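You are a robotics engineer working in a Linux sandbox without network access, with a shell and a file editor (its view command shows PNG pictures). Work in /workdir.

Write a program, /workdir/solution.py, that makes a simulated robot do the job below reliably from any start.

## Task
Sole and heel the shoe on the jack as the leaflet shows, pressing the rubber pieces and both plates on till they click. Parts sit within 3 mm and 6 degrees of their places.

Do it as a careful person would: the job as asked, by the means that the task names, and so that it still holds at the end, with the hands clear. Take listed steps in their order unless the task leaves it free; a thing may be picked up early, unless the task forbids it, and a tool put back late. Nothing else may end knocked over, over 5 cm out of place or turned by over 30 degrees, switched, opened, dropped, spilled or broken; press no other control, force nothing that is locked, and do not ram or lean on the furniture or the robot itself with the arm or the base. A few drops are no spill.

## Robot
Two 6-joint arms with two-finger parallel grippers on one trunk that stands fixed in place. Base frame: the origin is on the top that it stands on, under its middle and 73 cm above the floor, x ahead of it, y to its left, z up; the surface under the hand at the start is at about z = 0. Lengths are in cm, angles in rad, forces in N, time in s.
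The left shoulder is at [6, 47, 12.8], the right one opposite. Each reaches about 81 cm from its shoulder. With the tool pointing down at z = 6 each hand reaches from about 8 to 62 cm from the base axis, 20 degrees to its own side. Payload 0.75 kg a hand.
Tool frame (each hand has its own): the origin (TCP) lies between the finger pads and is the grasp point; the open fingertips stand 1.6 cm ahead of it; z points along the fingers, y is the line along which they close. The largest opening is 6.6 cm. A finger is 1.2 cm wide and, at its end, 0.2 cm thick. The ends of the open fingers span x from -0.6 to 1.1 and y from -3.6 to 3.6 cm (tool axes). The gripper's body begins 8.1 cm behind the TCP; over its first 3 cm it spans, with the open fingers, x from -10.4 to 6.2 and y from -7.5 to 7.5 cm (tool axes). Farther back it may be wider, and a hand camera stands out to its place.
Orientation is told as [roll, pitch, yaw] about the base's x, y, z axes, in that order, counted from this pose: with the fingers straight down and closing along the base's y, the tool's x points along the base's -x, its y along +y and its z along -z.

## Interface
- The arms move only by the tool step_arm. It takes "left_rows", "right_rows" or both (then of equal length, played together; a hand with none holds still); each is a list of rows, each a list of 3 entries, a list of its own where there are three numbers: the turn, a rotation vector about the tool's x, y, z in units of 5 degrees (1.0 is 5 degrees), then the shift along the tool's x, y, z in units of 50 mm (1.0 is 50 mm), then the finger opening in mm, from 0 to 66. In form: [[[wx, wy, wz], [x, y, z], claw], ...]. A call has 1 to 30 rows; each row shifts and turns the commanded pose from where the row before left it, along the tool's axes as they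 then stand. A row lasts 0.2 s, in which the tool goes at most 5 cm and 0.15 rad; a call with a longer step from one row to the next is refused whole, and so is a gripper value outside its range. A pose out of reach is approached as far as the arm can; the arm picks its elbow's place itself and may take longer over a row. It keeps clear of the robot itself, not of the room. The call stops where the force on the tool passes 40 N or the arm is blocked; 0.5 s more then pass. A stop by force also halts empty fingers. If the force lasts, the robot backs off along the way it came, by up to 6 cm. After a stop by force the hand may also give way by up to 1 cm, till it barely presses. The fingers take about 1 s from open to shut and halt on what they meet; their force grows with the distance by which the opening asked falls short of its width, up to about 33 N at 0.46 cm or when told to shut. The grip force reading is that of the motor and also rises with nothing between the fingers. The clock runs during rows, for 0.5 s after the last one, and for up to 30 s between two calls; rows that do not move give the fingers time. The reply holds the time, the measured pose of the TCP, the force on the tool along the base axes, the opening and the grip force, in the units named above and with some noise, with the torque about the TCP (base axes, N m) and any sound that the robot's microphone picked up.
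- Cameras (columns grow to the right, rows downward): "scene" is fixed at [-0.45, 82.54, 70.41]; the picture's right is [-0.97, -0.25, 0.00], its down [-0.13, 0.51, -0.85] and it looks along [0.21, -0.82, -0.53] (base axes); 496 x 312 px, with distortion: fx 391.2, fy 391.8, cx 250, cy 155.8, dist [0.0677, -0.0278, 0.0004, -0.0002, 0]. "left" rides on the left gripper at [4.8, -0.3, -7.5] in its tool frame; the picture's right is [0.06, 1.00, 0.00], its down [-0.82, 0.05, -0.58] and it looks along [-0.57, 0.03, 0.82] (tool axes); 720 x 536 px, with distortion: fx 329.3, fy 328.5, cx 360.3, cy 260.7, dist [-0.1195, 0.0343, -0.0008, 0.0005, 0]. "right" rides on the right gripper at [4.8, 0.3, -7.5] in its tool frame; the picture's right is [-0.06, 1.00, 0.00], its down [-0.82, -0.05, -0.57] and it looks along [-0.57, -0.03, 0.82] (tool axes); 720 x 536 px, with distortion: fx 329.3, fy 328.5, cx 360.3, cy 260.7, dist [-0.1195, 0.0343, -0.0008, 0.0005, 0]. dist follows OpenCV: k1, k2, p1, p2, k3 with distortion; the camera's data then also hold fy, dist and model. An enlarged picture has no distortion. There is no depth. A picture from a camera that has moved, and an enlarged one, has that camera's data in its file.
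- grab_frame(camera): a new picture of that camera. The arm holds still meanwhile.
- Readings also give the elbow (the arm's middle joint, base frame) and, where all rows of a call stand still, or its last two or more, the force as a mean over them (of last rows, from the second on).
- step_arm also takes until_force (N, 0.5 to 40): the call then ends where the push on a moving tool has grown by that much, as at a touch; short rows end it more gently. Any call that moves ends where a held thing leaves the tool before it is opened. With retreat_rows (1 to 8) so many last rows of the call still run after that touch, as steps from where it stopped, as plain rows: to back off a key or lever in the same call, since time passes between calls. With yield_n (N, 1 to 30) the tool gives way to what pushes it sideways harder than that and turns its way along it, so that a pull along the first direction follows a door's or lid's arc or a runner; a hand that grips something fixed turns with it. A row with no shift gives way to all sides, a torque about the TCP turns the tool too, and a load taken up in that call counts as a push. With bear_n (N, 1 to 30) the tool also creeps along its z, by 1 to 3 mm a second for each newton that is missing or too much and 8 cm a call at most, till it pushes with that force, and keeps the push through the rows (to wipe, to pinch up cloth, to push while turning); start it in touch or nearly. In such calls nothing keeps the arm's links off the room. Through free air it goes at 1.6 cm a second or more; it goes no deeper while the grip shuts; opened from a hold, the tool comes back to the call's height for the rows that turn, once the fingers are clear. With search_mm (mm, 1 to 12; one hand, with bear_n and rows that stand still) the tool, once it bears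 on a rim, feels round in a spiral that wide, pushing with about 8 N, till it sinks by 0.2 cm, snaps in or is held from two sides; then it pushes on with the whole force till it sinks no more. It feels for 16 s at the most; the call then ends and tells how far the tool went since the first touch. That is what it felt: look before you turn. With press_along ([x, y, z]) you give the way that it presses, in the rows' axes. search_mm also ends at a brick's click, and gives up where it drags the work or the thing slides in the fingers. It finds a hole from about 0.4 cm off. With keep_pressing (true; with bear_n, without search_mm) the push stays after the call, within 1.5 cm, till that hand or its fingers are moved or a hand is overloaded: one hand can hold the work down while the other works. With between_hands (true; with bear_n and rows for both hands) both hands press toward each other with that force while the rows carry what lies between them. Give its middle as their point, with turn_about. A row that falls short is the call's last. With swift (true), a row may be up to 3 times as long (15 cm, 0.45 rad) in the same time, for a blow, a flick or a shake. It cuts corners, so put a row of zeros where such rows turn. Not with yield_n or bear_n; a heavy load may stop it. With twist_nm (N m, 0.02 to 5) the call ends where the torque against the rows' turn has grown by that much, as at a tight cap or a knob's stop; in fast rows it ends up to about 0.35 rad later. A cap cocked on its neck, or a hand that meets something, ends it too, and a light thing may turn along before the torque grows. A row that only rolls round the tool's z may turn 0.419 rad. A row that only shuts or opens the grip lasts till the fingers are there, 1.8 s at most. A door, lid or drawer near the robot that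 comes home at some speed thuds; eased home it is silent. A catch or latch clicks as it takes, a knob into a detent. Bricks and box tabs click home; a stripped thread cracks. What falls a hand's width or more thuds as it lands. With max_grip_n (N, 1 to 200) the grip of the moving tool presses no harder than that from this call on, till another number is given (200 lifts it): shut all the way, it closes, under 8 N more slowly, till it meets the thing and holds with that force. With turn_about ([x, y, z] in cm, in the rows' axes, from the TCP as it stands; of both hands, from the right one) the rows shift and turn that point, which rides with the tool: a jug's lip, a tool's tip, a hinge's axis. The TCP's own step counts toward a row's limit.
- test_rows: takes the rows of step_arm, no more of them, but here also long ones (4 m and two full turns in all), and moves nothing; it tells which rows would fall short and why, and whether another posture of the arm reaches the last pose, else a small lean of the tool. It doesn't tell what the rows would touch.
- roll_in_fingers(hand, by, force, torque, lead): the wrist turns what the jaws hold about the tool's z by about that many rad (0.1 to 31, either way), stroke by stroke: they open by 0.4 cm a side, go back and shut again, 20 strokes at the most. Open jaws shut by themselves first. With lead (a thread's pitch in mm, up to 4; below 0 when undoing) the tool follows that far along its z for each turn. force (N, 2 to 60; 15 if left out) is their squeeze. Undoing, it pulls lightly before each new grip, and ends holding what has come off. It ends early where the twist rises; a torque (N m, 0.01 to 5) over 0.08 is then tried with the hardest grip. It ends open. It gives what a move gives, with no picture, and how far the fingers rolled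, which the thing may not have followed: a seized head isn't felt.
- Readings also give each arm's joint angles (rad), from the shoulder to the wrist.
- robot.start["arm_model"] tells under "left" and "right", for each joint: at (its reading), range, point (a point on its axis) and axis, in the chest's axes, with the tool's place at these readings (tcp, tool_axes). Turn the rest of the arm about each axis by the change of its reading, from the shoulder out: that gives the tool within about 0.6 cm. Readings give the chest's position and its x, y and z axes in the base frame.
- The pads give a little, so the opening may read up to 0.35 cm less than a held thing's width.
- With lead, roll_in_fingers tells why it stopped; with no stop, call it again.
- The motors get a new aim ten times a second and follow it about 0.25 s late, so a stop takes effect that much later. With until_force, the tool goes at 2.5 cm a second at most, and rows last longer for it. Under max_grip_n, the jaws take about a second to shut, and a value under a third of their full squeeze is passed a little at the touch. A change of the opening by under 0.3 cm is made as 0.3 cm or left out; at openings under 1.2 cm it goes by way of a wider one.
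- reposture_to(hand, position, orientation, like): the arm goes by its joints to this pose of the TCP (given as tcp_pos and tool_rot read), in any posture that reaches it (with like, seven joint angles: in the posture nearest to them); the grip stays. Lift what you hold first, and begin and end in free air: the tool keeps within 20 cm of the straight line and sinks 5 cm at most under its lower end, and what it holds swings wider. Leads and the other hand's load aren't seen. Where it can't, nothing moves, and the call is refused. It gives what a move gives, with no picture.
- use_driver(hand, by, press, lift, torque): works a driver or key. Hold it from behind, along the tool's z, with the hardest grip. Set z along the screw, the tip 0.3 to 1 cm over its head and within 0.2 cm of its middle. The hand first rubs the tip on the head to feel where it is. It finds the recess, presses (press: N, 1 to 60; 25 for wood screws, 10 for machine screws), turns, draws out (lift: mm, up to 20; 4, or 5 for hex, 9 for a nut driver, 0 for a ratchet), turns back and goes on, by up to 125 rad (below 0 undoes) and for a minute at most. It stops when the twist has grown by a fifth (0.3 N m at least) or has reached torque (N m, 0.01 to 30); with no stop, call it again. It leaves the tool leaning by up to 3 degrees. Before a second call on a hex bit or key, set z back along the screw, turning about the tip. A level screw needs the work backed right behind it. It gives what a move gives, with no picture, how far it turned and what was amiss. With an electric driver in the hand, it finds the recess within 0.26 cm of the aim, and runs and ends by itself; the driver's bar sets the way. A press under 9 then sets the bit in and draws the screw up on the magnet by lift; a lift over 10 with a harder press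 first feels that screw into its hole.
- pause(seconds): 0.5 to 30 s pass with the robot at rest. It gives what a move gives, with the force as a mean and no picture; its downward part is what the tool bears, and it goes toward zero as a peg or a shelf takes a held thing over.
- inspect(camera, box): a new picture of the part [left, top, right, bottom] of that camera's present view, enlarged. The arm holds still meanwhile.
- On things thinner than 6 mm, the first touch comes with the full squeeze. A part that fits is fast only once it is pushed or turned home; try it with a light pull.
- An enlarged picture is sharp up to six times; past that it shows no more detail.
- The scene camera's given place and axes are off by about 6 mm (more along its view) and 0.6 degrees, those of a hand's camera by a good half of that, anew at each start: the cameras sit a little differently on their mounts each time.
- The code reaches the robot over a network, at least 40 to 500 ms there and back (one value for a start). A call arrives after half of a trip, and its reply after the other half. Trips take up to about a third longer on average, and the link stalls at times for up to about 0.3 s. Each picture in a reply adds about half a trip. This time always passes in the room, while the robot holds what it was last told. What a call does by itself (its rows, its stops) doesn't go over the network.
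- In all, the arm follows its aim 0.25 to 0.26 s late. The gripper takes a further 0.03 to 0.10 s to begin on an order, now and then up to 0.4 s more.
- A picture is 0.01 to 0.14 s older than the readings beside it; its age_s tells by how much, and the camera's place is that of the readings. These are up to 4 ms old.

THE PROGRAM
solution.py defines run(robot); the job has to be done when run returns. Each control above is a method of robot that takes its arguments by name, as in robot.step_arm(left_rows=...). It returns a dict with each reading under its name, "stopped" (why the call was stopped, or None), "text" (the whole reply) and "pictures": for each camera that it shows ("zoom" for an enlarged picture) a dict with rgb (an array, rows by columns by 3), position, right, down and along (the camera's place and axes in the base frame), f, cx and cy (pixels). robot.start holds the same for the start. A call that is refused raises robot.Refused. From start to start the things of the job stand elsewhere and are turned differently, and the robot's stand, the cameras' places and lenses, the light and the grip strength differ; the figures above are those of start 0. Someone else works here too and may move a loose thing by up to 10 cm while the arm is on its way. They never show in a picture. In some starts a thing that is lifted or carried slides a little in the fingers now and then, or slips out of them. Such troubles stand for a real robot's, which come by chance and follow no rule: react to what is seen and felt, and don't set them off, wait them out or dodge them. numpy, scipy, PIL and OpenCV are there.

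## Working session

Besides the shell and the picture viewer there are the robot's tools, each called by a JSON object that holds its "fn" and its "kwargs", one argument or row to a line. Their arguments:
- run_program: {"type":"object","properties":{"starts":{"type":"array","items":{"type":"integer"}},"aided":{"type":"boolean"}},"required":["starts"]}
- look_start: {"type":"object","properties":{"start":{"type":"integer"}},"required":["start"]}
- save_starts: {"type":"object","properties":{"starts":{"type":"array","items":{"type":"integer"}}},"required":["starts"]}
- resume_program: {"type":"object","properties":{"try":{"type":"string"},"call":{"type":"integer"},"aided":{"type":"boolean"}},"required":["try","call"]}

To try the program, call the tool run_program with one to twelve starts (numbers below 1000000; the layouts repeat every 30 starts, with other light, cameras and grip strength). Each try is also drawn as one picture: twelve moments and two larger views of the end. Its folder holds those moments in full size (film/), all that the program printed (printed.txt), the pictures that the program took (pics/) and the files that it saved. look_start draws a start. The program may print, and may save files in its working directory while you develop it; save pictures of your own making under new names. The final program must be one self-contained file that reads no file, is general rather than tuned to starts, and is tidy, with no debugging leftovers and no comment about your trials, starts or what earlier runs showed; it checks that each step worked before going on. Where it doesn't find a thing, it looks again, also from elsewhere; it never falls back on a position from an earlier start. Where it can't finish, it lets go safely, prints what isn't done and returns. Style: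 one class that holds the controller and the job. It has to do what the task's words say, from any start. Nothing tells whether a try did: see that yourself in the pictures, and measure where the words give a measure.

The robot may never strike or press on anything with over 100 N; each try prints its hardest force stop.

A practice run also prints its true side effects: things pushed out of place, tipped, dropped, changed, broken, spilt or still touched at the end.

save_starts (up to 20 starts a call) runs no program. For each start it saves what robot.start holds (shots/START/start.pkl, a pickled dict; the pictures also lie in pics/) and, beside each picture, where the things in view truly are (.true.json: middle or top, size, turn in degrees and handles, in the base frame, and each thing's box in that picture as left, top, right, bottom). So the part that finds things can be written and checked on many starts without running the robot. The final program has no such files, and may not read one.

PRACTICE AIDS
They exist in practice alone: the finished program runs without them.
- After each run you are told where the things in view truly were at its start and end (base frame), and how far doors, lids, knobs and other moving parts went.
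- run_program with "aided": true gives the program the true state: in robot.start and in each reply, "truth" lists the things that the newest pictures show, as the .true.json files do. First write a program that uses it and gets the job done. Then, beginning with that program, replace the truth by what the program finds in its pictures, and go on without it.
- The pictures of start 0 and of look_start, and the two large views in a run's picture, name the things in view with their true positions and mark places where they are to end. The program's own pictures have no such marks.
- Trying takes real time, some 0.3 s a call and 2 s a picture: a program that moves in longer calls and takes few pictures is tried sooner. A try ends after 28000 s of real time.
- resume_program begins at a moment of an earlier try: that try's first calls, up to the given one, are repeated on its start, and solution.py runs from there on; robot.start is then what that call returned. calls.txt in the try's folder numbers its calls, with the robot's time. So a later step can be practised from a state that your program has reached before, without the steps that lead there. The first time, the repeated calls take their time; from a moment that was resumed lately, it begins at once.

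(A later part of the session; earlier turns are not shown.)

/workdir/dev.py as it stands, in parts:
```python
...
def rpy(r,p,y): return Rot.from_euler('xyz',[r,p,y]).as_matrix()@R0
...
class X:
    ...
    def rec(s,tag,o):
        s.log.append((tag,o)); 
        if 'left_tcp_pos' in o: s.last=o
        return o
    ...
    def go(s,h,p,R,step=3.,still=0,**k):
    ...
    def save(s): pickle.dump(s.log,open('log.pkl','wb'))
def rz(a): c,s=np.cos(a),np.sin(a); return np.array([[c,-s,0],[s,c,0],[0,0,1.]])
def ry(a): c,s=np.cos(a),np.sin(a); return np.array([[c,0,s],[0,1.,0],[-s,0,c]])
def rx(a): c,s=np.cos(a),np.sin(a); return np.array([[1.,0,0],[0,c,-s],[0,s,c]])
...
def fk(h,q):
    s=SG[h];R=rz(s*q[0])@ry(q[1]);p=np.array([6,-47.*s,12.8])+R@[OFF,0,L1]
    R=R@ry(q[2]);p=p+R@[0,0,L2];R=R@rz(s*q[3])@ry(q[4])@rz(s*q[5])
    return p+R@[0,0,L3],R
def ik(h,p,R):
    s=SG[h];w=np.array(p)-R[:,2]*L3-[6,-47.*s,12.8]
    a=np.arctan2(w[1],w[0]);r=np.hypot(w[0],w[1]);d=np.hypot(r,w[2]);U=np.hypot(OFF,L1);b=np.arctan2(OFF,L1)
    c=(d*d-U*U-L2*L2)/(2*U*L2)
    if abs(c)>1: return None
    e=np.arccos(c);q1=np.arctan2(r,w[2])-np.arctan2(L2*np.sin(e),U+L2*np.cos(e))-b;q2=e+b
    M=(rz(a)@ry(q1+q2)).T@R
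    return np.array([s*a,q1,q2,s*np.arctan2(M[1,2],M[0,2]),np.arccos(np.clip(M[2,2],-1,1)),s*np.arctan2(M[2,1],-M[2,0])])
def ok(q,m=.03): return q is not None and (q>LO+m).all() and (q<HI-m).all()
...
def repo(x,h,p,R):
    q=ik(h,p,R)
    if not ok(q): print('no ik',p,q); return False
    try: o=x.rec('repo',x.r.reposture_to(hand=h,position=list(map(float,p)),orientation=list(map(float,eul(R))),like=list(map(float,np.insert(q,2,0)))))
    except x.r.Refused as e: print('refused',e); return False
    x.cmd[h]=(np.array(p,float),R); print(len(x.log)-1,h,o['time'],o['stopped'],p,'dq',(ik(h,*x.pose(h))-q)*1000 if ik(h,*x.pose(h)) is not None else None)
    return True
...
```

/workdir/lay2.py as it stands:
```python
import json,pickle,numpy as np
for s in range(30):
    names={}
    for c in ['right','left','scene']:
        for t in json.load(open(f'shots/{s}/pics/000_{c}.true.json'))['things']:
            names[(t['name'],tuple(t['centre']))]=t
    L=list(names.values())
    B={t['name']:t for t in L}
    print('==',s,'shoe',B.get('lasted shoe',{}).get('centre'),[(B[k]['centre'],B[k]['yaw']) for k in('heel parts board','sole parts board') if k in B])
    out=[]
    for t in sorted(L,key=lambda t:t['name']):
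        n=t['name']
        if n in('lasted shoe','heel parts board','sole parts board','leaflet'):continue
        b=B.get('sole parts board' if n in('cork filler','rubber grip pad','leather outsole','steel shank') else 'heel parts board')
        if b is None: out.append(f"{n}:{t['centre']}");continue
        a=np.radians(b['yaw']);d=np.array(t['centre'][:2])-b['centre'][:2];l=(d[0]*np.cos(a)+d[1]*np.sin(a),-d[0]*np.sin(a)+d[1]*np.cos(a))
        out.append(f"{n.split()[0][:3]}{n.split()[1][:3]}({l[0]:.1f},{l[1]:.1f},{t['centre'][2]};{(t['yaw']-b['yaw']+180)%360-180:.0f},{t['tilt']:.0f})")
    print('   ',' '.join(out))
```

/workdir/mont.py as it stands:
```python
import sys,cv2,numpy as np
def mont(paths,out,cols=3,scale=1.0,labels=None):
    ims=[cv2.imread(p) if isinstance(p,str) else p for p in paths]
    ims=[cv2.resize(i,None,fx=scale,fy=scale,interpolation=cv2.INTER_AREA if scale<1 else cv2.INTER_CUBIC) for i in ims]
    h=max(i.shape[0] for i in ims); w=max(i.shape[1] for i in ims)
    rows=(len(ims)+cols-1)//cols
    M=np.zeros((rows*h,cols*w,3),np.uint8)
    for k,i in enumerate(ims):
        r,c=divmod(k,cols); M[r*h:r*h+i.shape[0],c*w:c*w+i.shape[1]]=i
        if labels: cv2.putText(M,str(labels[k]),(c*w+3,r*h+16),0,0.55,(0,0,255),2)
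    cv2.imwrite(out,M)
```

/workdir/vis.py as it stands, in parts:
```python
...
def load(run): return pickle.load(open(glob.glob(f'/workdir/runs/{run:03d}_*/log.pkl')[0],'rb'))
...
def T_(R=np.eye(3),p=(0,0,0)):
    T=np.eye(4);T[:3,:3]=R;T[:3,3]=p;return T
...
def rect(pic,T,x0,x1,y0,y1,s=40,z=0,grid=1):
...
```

```bash
cd /workdir && cat > t.py <<'E'
from edge import *
log=pickle.load(open('runs/010_start2/log.pkl','rb'))
O=[o for t,o in log if t=='f'];ims=[]
for k,o in enumerate(O):
    p=o['pictures']['right'];Tl=T_(rpy(*o['left_tool_rot']),o['left_tcp_pos'])
    # plane x-z (k=0) or y-z (k=1) of the left tool
    A=Tl@(T_(np.array([[1,0,0],[0,0,-1],[0,1,0.]])) if k==0 else T_(np.array([[0,0,1],[1,0,0],[0,1,0.]])))
    im=rect(p,A,-15,15,-26,6,30,0,2);ims.append(np.clip(255*(im/255.)**.6,0,255).astype(np.uint8))
    print(p['position'],Tl[:3,3])
mont(ims,'v/a.png',2,1)
E
python t.py; sed -i 's/for s in range(30):/import sys\nfor s in map(int,sys.argv[1:]):/' lay2.py; python lay2.py 3 33 6 36 16 46 20 50
```

```text
== 3 shoe [27.5, 4.0, 10.3] [([23.4, -26.7, 0.9], -91.0), ([31.0, 34.0, 1.8], -90.0)]
    brahee(6.4,4.6,1.8;0,0) brohee(-9.4,-4.6,2.1;0,0) brohee(-0.2,4.7,2.1;0,0) corfil(-2.8,5.5,2.8;-180,141) leaout(6.6,-13.8,2.2;125,7) rubgri(10.7,6.0,1.8;0,0) rubhee(9.0,-4.7,2.1;0,0) stesha(-1.5,10.3,0.7;-108,8) stetoe(12.1,4.7,2.0;0,0) tanhee(-9.4,4.8,2.1;0,0) tanhee(-0.2,-4.7,2.1;0,0)
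== 33 shoe [27.5, 4.0, 10.3] [([23.4, -26.7, 0.9], -91.0), ([31.0, 34.0, 1.8], -90.0)]
    brahee(6.4,4.6,1.8;0,0) brohee(-9.4,-4.6,2.1;0,0) brohee(-0.2,4.7,2.1;0,0) corfil(-2.8,5.5,2.8;-180,141) leaout(6.6,-13.8,2.2;125,7) rubgri(10.7,6.0,1.8;0,0) rubhee(9.0,-4.7,2.1;0,0) stesha(-1.5,10.3,0.7;-108,8) stetoe(12.1,4.7,2.0;0,0) tanhee(-9.4,4.8,2.1;0,0) tanhee(-0.2,-4.7,2.1;0,0)
== 6 shoe [27.5, 4.0, 10.3] [([24.8, -25.8, 0.9], -88.0), ([34.3, 34.9, 1.8], -69.0)]
    brahee(6.4,4.8,1.8;0,0) brohee(-9.5,-4.7,2.1;0,0) brohee(-0.2,4.7,2.1;0,0) corfil(5.0,5.7,1.5;1,11) leaout(-2.9,-11.8,0.8;179,3) rubgri(10.6,6.0,1.8;0,0) rubhee(8.9,-4.6,2.1;0,0) stesha(-2.3,10.1,0.7;-67,9) stetoe(12.1,4.9,2.0;0,0) tanhee(-9.4,4.7,2.1;0,0) tanhee(-0.3,-4.7,2.1;0,0)
== 36 shoe [27.5, 4.0, 10.3] [([24.8, -25.8, 0.9], -88.0), ([34.3, 34.9, 1.8], -69.0)]
    brahee(6.4,4.8,1.8;0,0) brohee(-9.5,-4.7,2.1;0,0) brohee(-0.2,4.7,2.1;0,0) corfil(5.0,5.7,1.5;1,11) leaout(-2.9,-11.8,0.8;179,3) rubgri(10.6,6.0,1.8;0,0) rubhee(8.9,-4.6,2.1;0,0) stesha(-2.3,10.1,0.7;-67,9) stetoe(12.1,4.9,2.0;0,0) tanhee(-9.4,4.7,2.1;0,0) tanhee(-0.3,-4.7,2.1;0,0)
== 16 shoe [22.5, 9.0, 10.3] [([17.9, -23.7, 0.9], -96.0), ([26.0, 39.0, 1.8], -90.0)]
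    brahee(6.3,4.8,1.8;0,0) brohee(-9.4,-4.7,2.1;0,0) brohee(-0.2,4.7,2.1;0,0) corfil(1.5,6.0,2.0;0,0) leaout(13.0,10.3,1.5;-112,2) rubhee(9.0,-4.6,2.1;0,0) stesha(-16.7,11.6,0.3;68,14) stetoe(12.2,4.9,2.0;0,0) tanhee(-9.4,4.7,2.1;0,0) tanhee(-0.1,-4.6,2.1;0,0)
== 46 shoe [22.5, 9.0, 10.3] [([17.9, -23.7, 0.9], -96.0), ([26.0, 39.0, 1.8], -90.0)]
    brahee(6.3,4.8,1.8;0,0) brohee(-9.4,-4.7,2.1;0,0) brohee(-0.2,4.7,2.1;0,0) corfil(1.5,6.0,2.0;0,0) leaout(13.0,10.3,1.5;-112,2) rubhee(9.0,-4.6,2.1;0,0) stesha(-16.7,11.6,0.3;68,14) stetoe(12.2,4.9,2.0;0,0) tanhee(-9.4,4.7,2.1;0,0) tanhee(-0.1,-4.6,2.1;0,0)
== 20 shoe [27.5, 4.0, 10.3] [([27.8, -30.0, 0.9], -67.0), ([31.0, 34.0, 1.8], -90.0)]
    brahee(6.4,4.7,1.8;0,0) brohee(-9.3,-4.6,2.1;0,0) brohee(-0.1,4.7,2.1;0,0) corfil(1.5,6.0,2.0;0,0) leaout(12.0,14.2,1.4;-60,17) rubgri(10.8,6.0,2.2;0,17) rubhee(9.1,-4.7,2.1;0,0) stesha(-1.6,-5.0,1.1;-14,14) stetoe(12.2,4.7,2.0;0,0) tanhee(-9.3,4.7,2.1;0,0) tanhee(-0.2,-4.7,2.1;0,0)
== 50 shoe [27.5, 4.0, 10.3] [([27.8, -30.0, 0.9], -67.0), ([31.0, 34.0, 1.8], -90.0)]
    brahee(6.4,4.7,1.8;0,0) brohee(-9.3,-4.6,2.1;0,0) brohee(-0.1,4.7,2.1;0,0) corfil(1.5,6.0,2.0;0,0) leaout(12.0,14.2,1.4;-60,17) rubgri(10.8,6.0,2.2;0,17) rubhee(9.1,-4.7,2.1;0,0) stesha(-1.6,-5.0,1.1;-14,14) stetoe(12.2,4.7,2.0;0,0) tanhee(-9.3,4.7,2.1;0,0) tanhee(-0.2,-4.7,2.1;0,0)Traceback (most recent call last):
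  File "/workdir/t.py", line 5, in <module>
    p=o['pictures']['right'];Tl=T_(rpy(*o['left_tool_rot']),o['left_tcp_pos'])
                                        ~^^^^^^^^^^^^^^^^^
KeyError: 'left_tool_rot'
```

View /workdir/v/a.png

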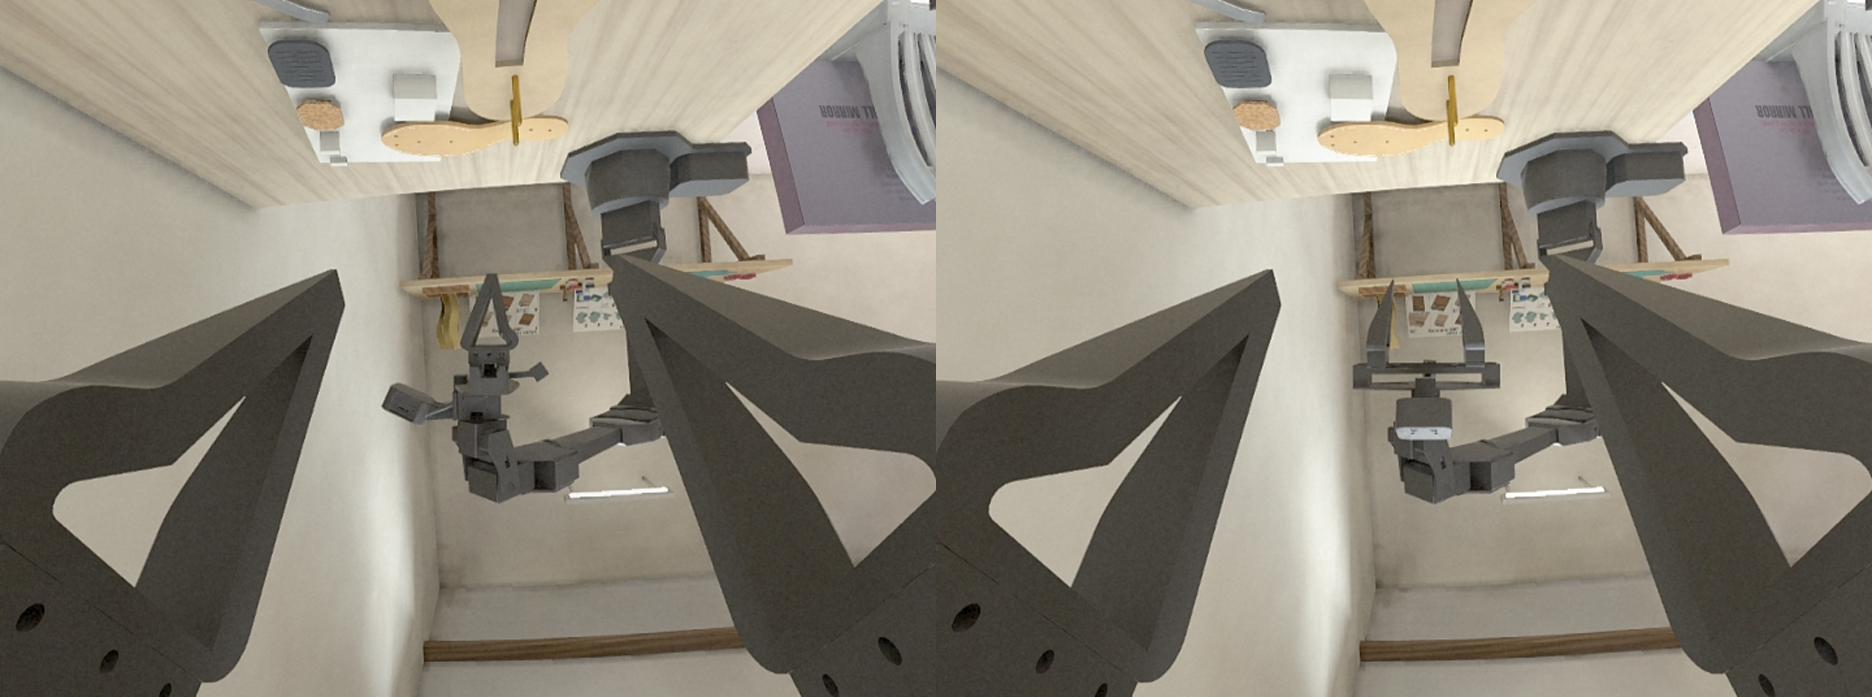

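```bash
cd /workdir && cat > t.py <<'E'
from edge import *
log=pickle.load(open('runs/010_start2/log.pkl','rb'))
I=[i for i,(t,o) in enumerate(log) if t=='f'];ims=[]
print(log[I[0]][1].keys(),log[I[0]-1][1].keys(),log[I[0]-1][1]['text'])
for k,i in enumerate(I):
    o=log[i-1][1]
    p=log[i][1]['pictures']['right'];Tl=T_(rpy(*o['left_tool_rot']),o['left_tcp_pos'])
    A=Tl@(T_(np.array([[1,0,0],[0,0,-1],[0,1,0.]])) if k==0 else T_(np.array([[0,0,1],[1,0,0],[0,1,0.]])))
    im=rect(p,A,-15,15,-26,6,24,0,2);ims.append(np.clip(255*(im/255.)**.6,0,255).astype(np.uint8))
    print(p['position'],Tl[:3,3])
mont(ims,'v/a.png',2,1)
E
python t.py
```

```text
dict_keys(['stopped', 'text', 'taken', 'truth', 'pictures']) dict_keys(['stopped', 'text', 'time', 'left_tcp_pos', 'left_tool_rot', 'left_wrist_force', 'left_ft_torque', 'left_opening', 'left_grasp_force', 'left_joint angles', 'left_elbow', 'right_tcp_pos', 'right_tool_rot', 'right_wrist_force', 'right_ft_torque', 'right_opening', 'right_grasp_force', 'right_joint angles', 'right_elbow', 'chest position', 'chest axes', 'truth', 'pictures']) time: 31.0
left_tcp_pos: [29.9, 22.44, 23.58]
left_tool_rot: [0.014, 0.011, 0.002]
left_wrist_force: [-5.3, 7.3, -4.7]
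left_ft_torque: [0.23, 0.19, -0.04]
left_opening: 6.59
left_grasp_force: 0.1
left_joint angles: [0.799, -0.044, 0.0, 1.599, -0.002, 1.606, 0.799]
left_elbow: [9.2, 43.68, 43.02]
right_tcp_pos: [30.25, -13.73, 28.71]
right_tool_rot: [0.044, -0.978, 1.542]
right_wrist_force: [8.8, 5.8, 3.2]
right_ft_torque: [-0.19, 0.15, 0.19]
right_opening: 6.59
right_grasp_force: 0.0
right_joint angles: [0.595, -0.197, 0.0, 1.885, 0.946, 1.033, -1.302]
right_elbow: [6.01, -47.0, 43.4]
chest position: [-0.01, 0.02, 12.8]
chest axes: [[1.0, 0.0, 0.0], [0.0, 1.0, 0.0], [0.0, 0.0, 1.0]]
[ 29.99 -22.69  28.94] [29.9  22.44 23.58]
[ 29.97 -22.71  28.93] [29.91 22.23 23.62]
```

View /workdir/v/a.png

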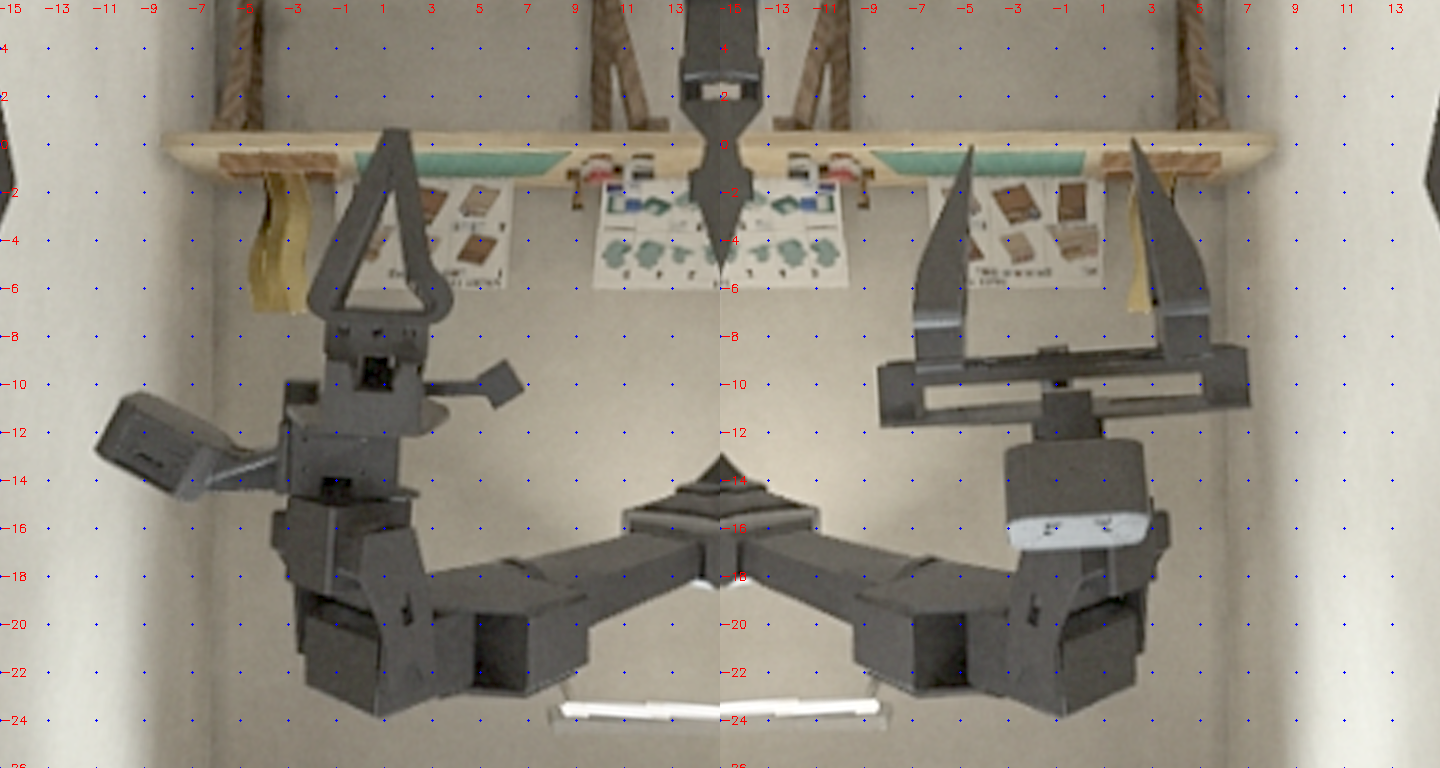

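```bash
cd /workdir
cat > t.py <<'E'
from mont import *
mont([cv2.imread(f'shots/{s}/pics/000_left.png')[:400] for s in range(30)],'v/a.png',6,.45,list(range(30)))
mont([cv2.imread(f'shots/{s}/pics/000_right.png')[:400] for s in range(30)],'v/b.png',6,.45,list(range(30)))
E
python t.py
```

```text
(no output)
```

View /workdir/v/a.png

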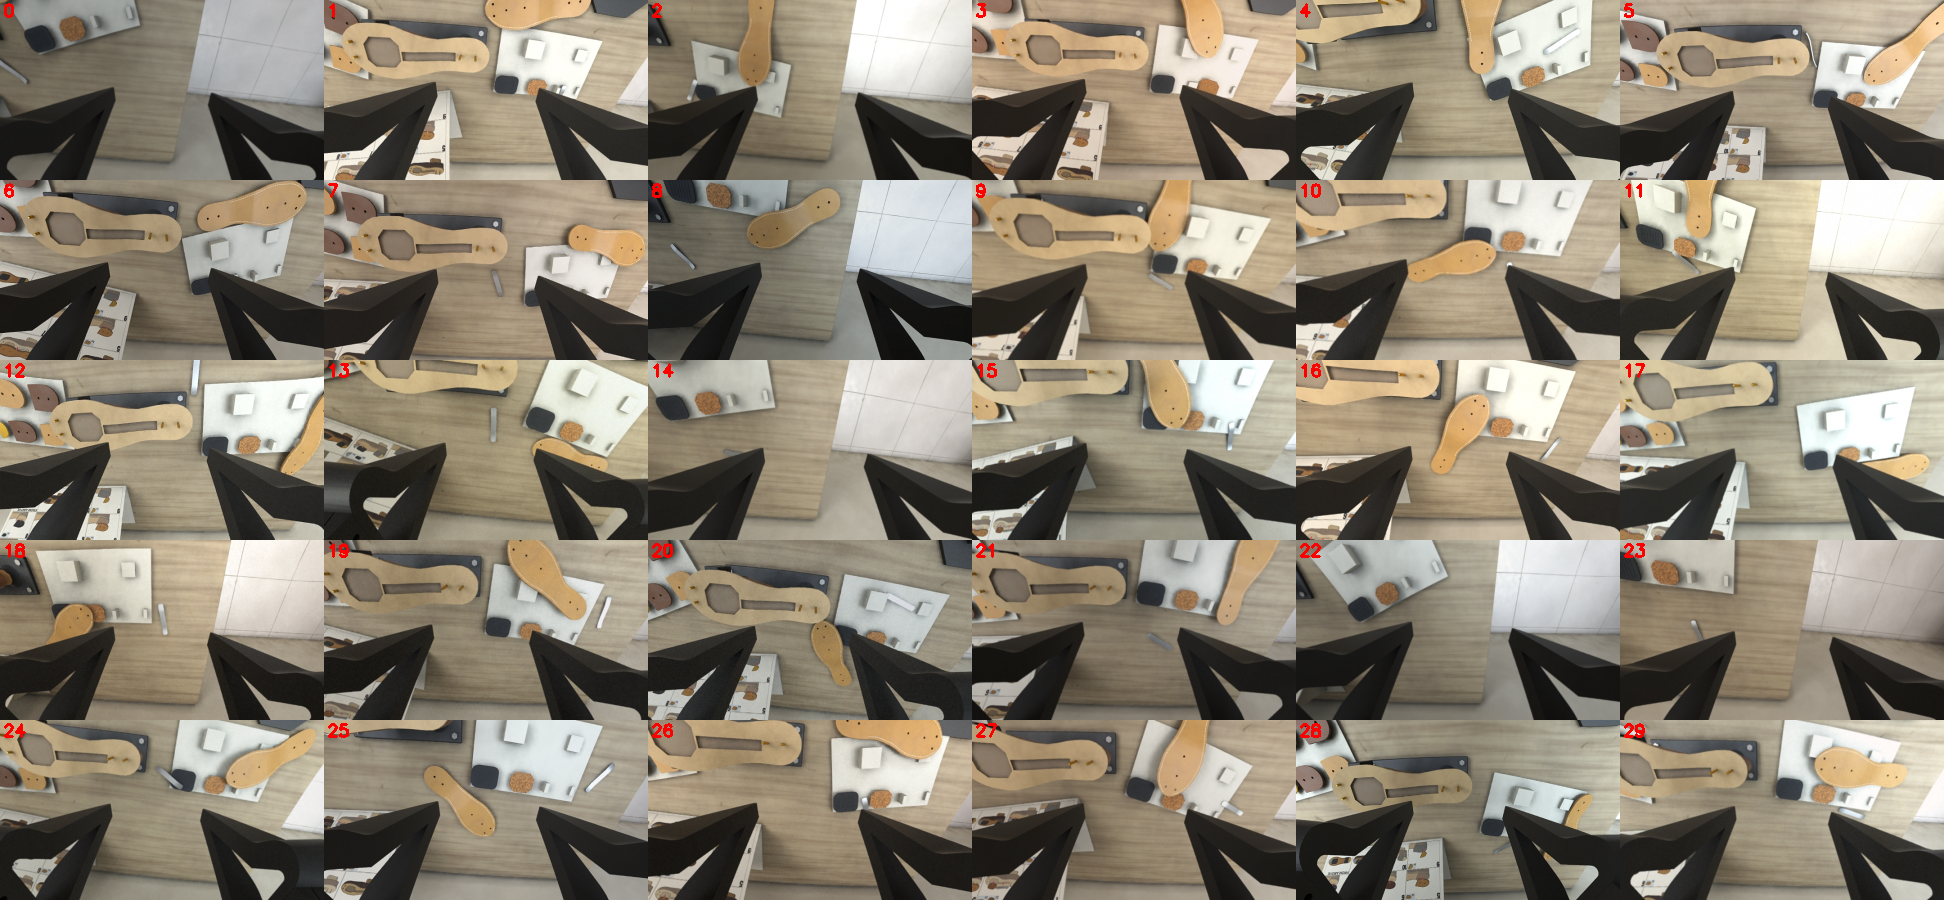

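View /workdir/v/b.png

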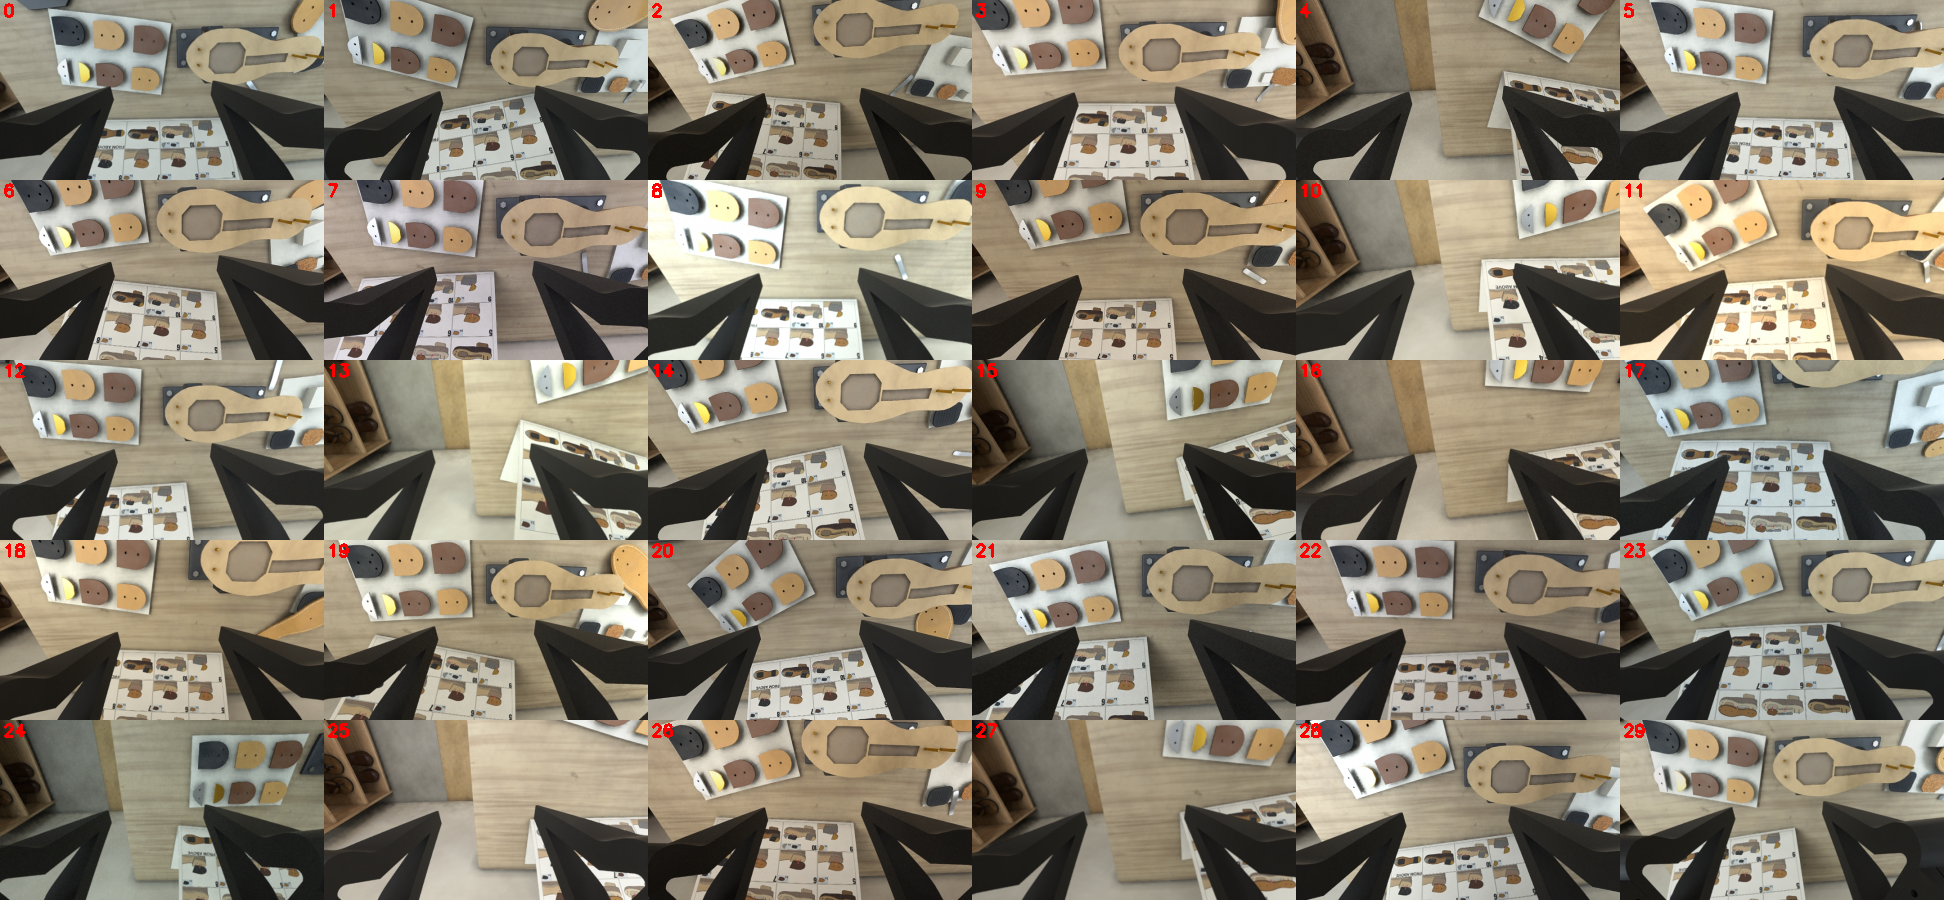

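```bash
cd /workdir && cat > t.py <<'E'
from vis import *
import json
ims=[];lab=[]
for s in range(30):
    d=pickle.load(open(f'shots/{s}/start.pkl','rb'))
    L=None
    for c in('right','left','scene'):
        for t in json.load(open(f'shots/{s}/pics/000_{c}.true.json'))['things']:
            if t['name']=='leaflet':L=t
    print(s,{k:v for k,v in L.items() if k not in('name','box')})
    p=d['pictures']['right']
    T=T_(rz(np.radians(L['yaw'])),L['centre'])
    best=None
    for a in (0,90,180,270):
        n=T[:3,:3]@rz(np.radians(a))[:,0]
        if best is None or n[0]>best[0]:best=(n[0],a)
    T=T@T_(rz(np.radians(best[1])))@T_(np.array([[0,0,-1.],[-1,0,0],[0,1,0]]),[-4,0,0])@T_(rx(np.radians(-20)))
    ims.append(rect(p,T,-22,22,-15,15,9,0,0));lab.append(s)
mont(ims,'v/a.png',5,1,lab)
E
python t.py
```

```text
0 {'centre': [57.0, -24.6, 13.3], 'size': [42.0, 19.3, 26.5], 'yaw': -93.0, 'tilt': 0, 'foot_top_z': [0.0, 26.5]}
1 {'centre': [54.0, -11.6, 13.3], 'size': [42.0, 19.3, 26.5], 'yaw': -79.0, 'tilt': 0, 'foot_top_z': [0.0, 26.5]}
2 {'centre': [56.0, -33.8, 13.3], 'size': [42.0, 19.3, 26.5], 'yaw': -100.0, 'tilt': 0, 'foot_top_z': [0.0, 26.5]}
3 {'centre': [52.7, -13.8, 13.3], 'size': [42.0, 19.3, 26.5], 'yaw': -95.0, 'tilt': 0, 'foot_top_z': [0.0, 26.5]}
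4 {'centre': [49.3, -14.8, 13.3], 'size': [42.0, 19.3, 26.5], 'yaw': -99.0, 'tilt': 0, 'foot_top_z': [0.0, 26.5]}
5 {'centre': [61.5, -14.6, 13.3], 'size': [42.0, 19.3, 26.5], 'yaw': -93.0, 'tilt': 0, 'foot_top_z': [0.0, 26.5]}
6 {'centre': [55.0, -15.0, 13.3], 'size': [42.0, 19.3, 26.5], 'yaw': -101.0, 'tilt': 0, 'foot_top_z': [0.0, 26.5]}
7 {'centre': [50.8, -30.6, 13.3], 'size': [42.0, 19.3, 26.5], 'yaw': -90.0, 'tilt': 0, 'foot_top_z': [0.0, 26.5]}
8 {'centre': [61.9, -26.9, 13.3], 'size': [42.0, 19.3, 26.5], 'yaw': -91.0, 'tilt': 0, 'foot_top_z': [0.0, 26.5]}
9 {'centre': [61.0, -20.6, 13.3], 'size': [42.0, 19.3, 26.5], 'yaw': -89.0, 'tilt': 0, 'foot_top_z': [0.0, 26.5]}
10 {'centre': [51.7, -21.3, 13.3], 'size': [42.0, 19.3, 26.5], 'yaw': -93.0, 'tilt': 0, 'foot_top_z': [0.0, 26.5]}
11 {'centre': [53.5, -31.8, 13.3], 'size': [42.0, 19.3, 26.5], 'yaw': -87.0, 'tilt': 0, 'foot_top_z': [0.0, 26.5]}
12 {'centre': [60.6, -22.6, 13.3], 'size': [42.0, 19.3, 26.5], 'yaw': -88.0, 'tilt': 0, 'foot_top_z': [0.0, 26.5]}
13 {'centre': [48.3, -21.5, 13.3], 'size': [42.0, 19.3, 26.5], 'yaw': -105.0, 'tilt': 0, 'foot_top_z': [0.0, 26.5]}
14 {'centre': [54.8, -30.5, 13.3], 'size': [42.0, 19.3, 26.5], 'yaw': -81.0, 'tilt': 0, 'foot_top_z': [0.0, 26.5]}Traceback (most recent call last):
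  File "/workdir/t.py", line 10, in <module>
    print(s,{k:v for k,v in L.items() if k not in('name','box')})
                            ^^^^^^^
AttributeError: 'NoneType' object has no attribute 'items'
```

View /workdir/v/a.png

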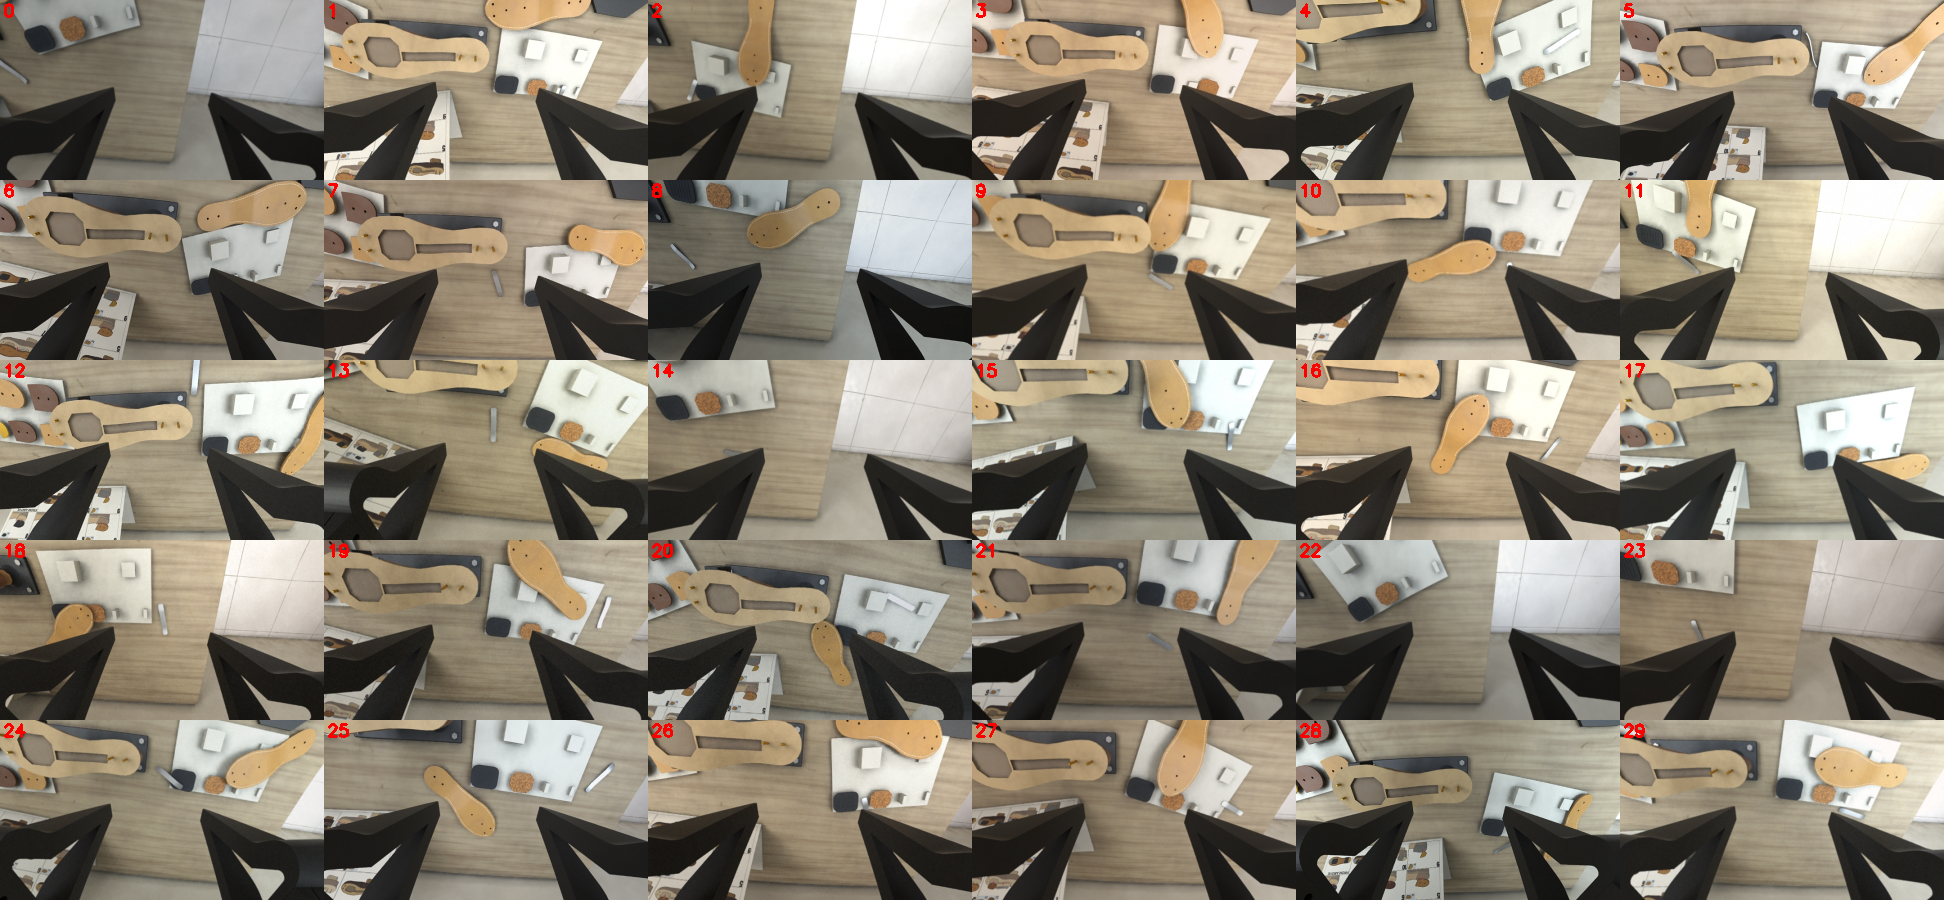

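```bash
cd /workdir && sed -i "s/    print(s,{k:v.*/    if L is None: continue\n    if s>14: print(s,L['centre'],L['yaw'])/" t.py && rm v/a.png && python t.py
```

```text
17 [50.0, -25.8, 13.3] -95.0
18 [62.1, -23.1, 13.3] -93.0
19 [53.7, -32.5, 13.3] -105.0
20 [59.2, -15.4, 13.3] -83.0
21 [53.7, -37.5, 13.3] -87.0
22 [60.4, -22.1, 13.3] -86.0
23 [49.0, -29.0, 13.3] -90.0
26 [52.0, -20.8, 13.3] -93.0
28 [58.3, -11.0, 13.3] -84.0
29 [58.7, -24.2, 13.3] -84.0
```

View /workdir/v/a.png

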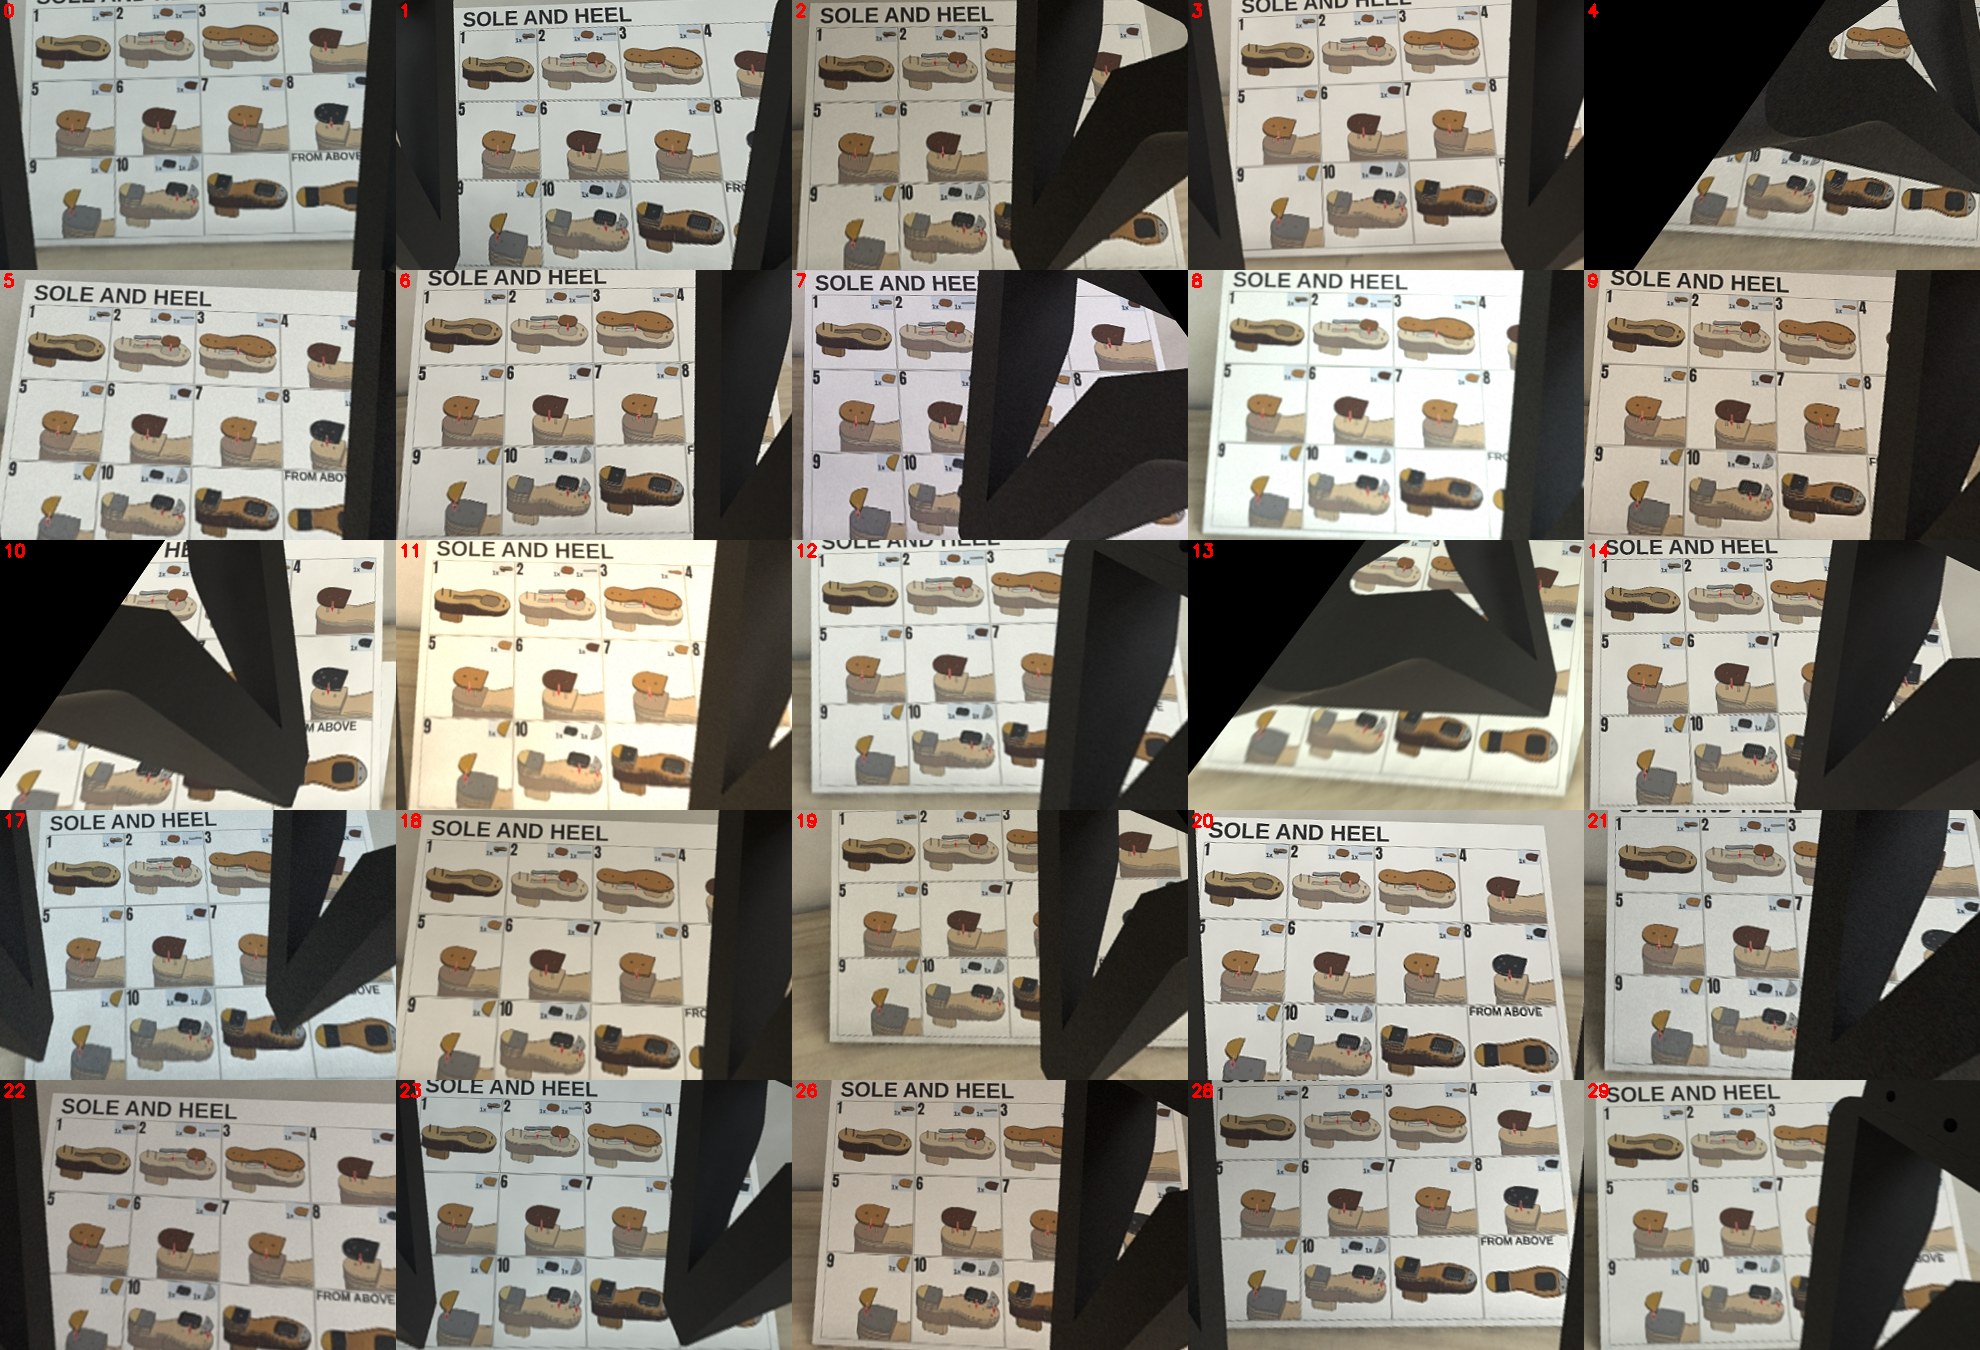

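```bash
cd /workdir && cat > solution.py <<'E'
import sys; sys.path.insert(0,'/workdir')
from dev import *
def run(robot):
    x=X(robot); rng=np.random.default_rng(1)
    try:
        P={'left':(np.array([30,22,22.]),rpy(0,0,1.57)),'right':(np.array([27.5,6,21.]),rpy(0,0,-1.57)@ry(-.45))}
        P['left']=(np.array([30,32,20.]),rpy(0,0,1.57))
        if not ok(ik('right',*P['right'])): P['right']=(P['right'][0],rpy(0,0,-1.57)@ry(.45))
        Q={}
        for h in P: repo(x,h,*P[h]);Q[h]=ik(h,*P[h]);print(Q[h])
        amp=np.array([10,30,22,18,16,13])*1e-3
        tri=lambda t:2*abs((t-.25)%1-.5)*2-1
        for i in range(110):
            rows={}
            for h in P:
                q=Q[h]+amp*tri((i+1)/44);b=fk(h,q);rows[h+'_rows']=x.rows(h,*b);x.cmd[h]=b
            o=robot.step_arm(**rows);x.rec(('s',q-Q[h]),o)
        x.log.append(('Q',Q))
        h='left';repo(x,h,np.array([45,48,10.]),rpy(0,0,0));x.claw[h]=0
        x.go(h,[45,48,5],rpy(0,0,0),still=3)
        x.go(h,[45,48,-1],rpy(0,0,0),step=.4,until_force=6)
        for k in range(2):
            o=x.rec('z0',robot.step_arm(left_rows=[[[0,0,0],[0,0,0],0]]*2));print(o['left_tcp_pos'],o['left_wrist_force'],o['left_tool_rot'])
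        o=x.rec('up',robot.step_arm(left_rows=[[[0,0,0],[0,0,-.5],0]]*2));print(o['left_tcp_pos'],o['left_wrist_force'],o['left_tool_rot'])
        o=x.rec('dn',robot.step_arm(left_rows=[[[0,0,0],[0,0,.3],0]]*2));print(o['left_tcp_pos'],o['left_wrist_force'],o['left_tool_rot'])
        for k in range(10):
            o=x.rec('dn',robot.step_arm(left_rows=[[[0,0,0],[0,0,.1],0]]*2));print(o['left_tcp_pos'],o['left_wrist_force'],o['left_tool_rot'],o['stopped'])
            if o['stopped']:break
        o=x.rec('up',robot.step_arm(left_rows=[[[0,0,0],[0,0,-.5],0]]*4));print(o['left_tcp_pos'],o['left_wrist_force'],o['left_tool_rot'])
    finally: x.save()
E
```

```text
(no output)
```

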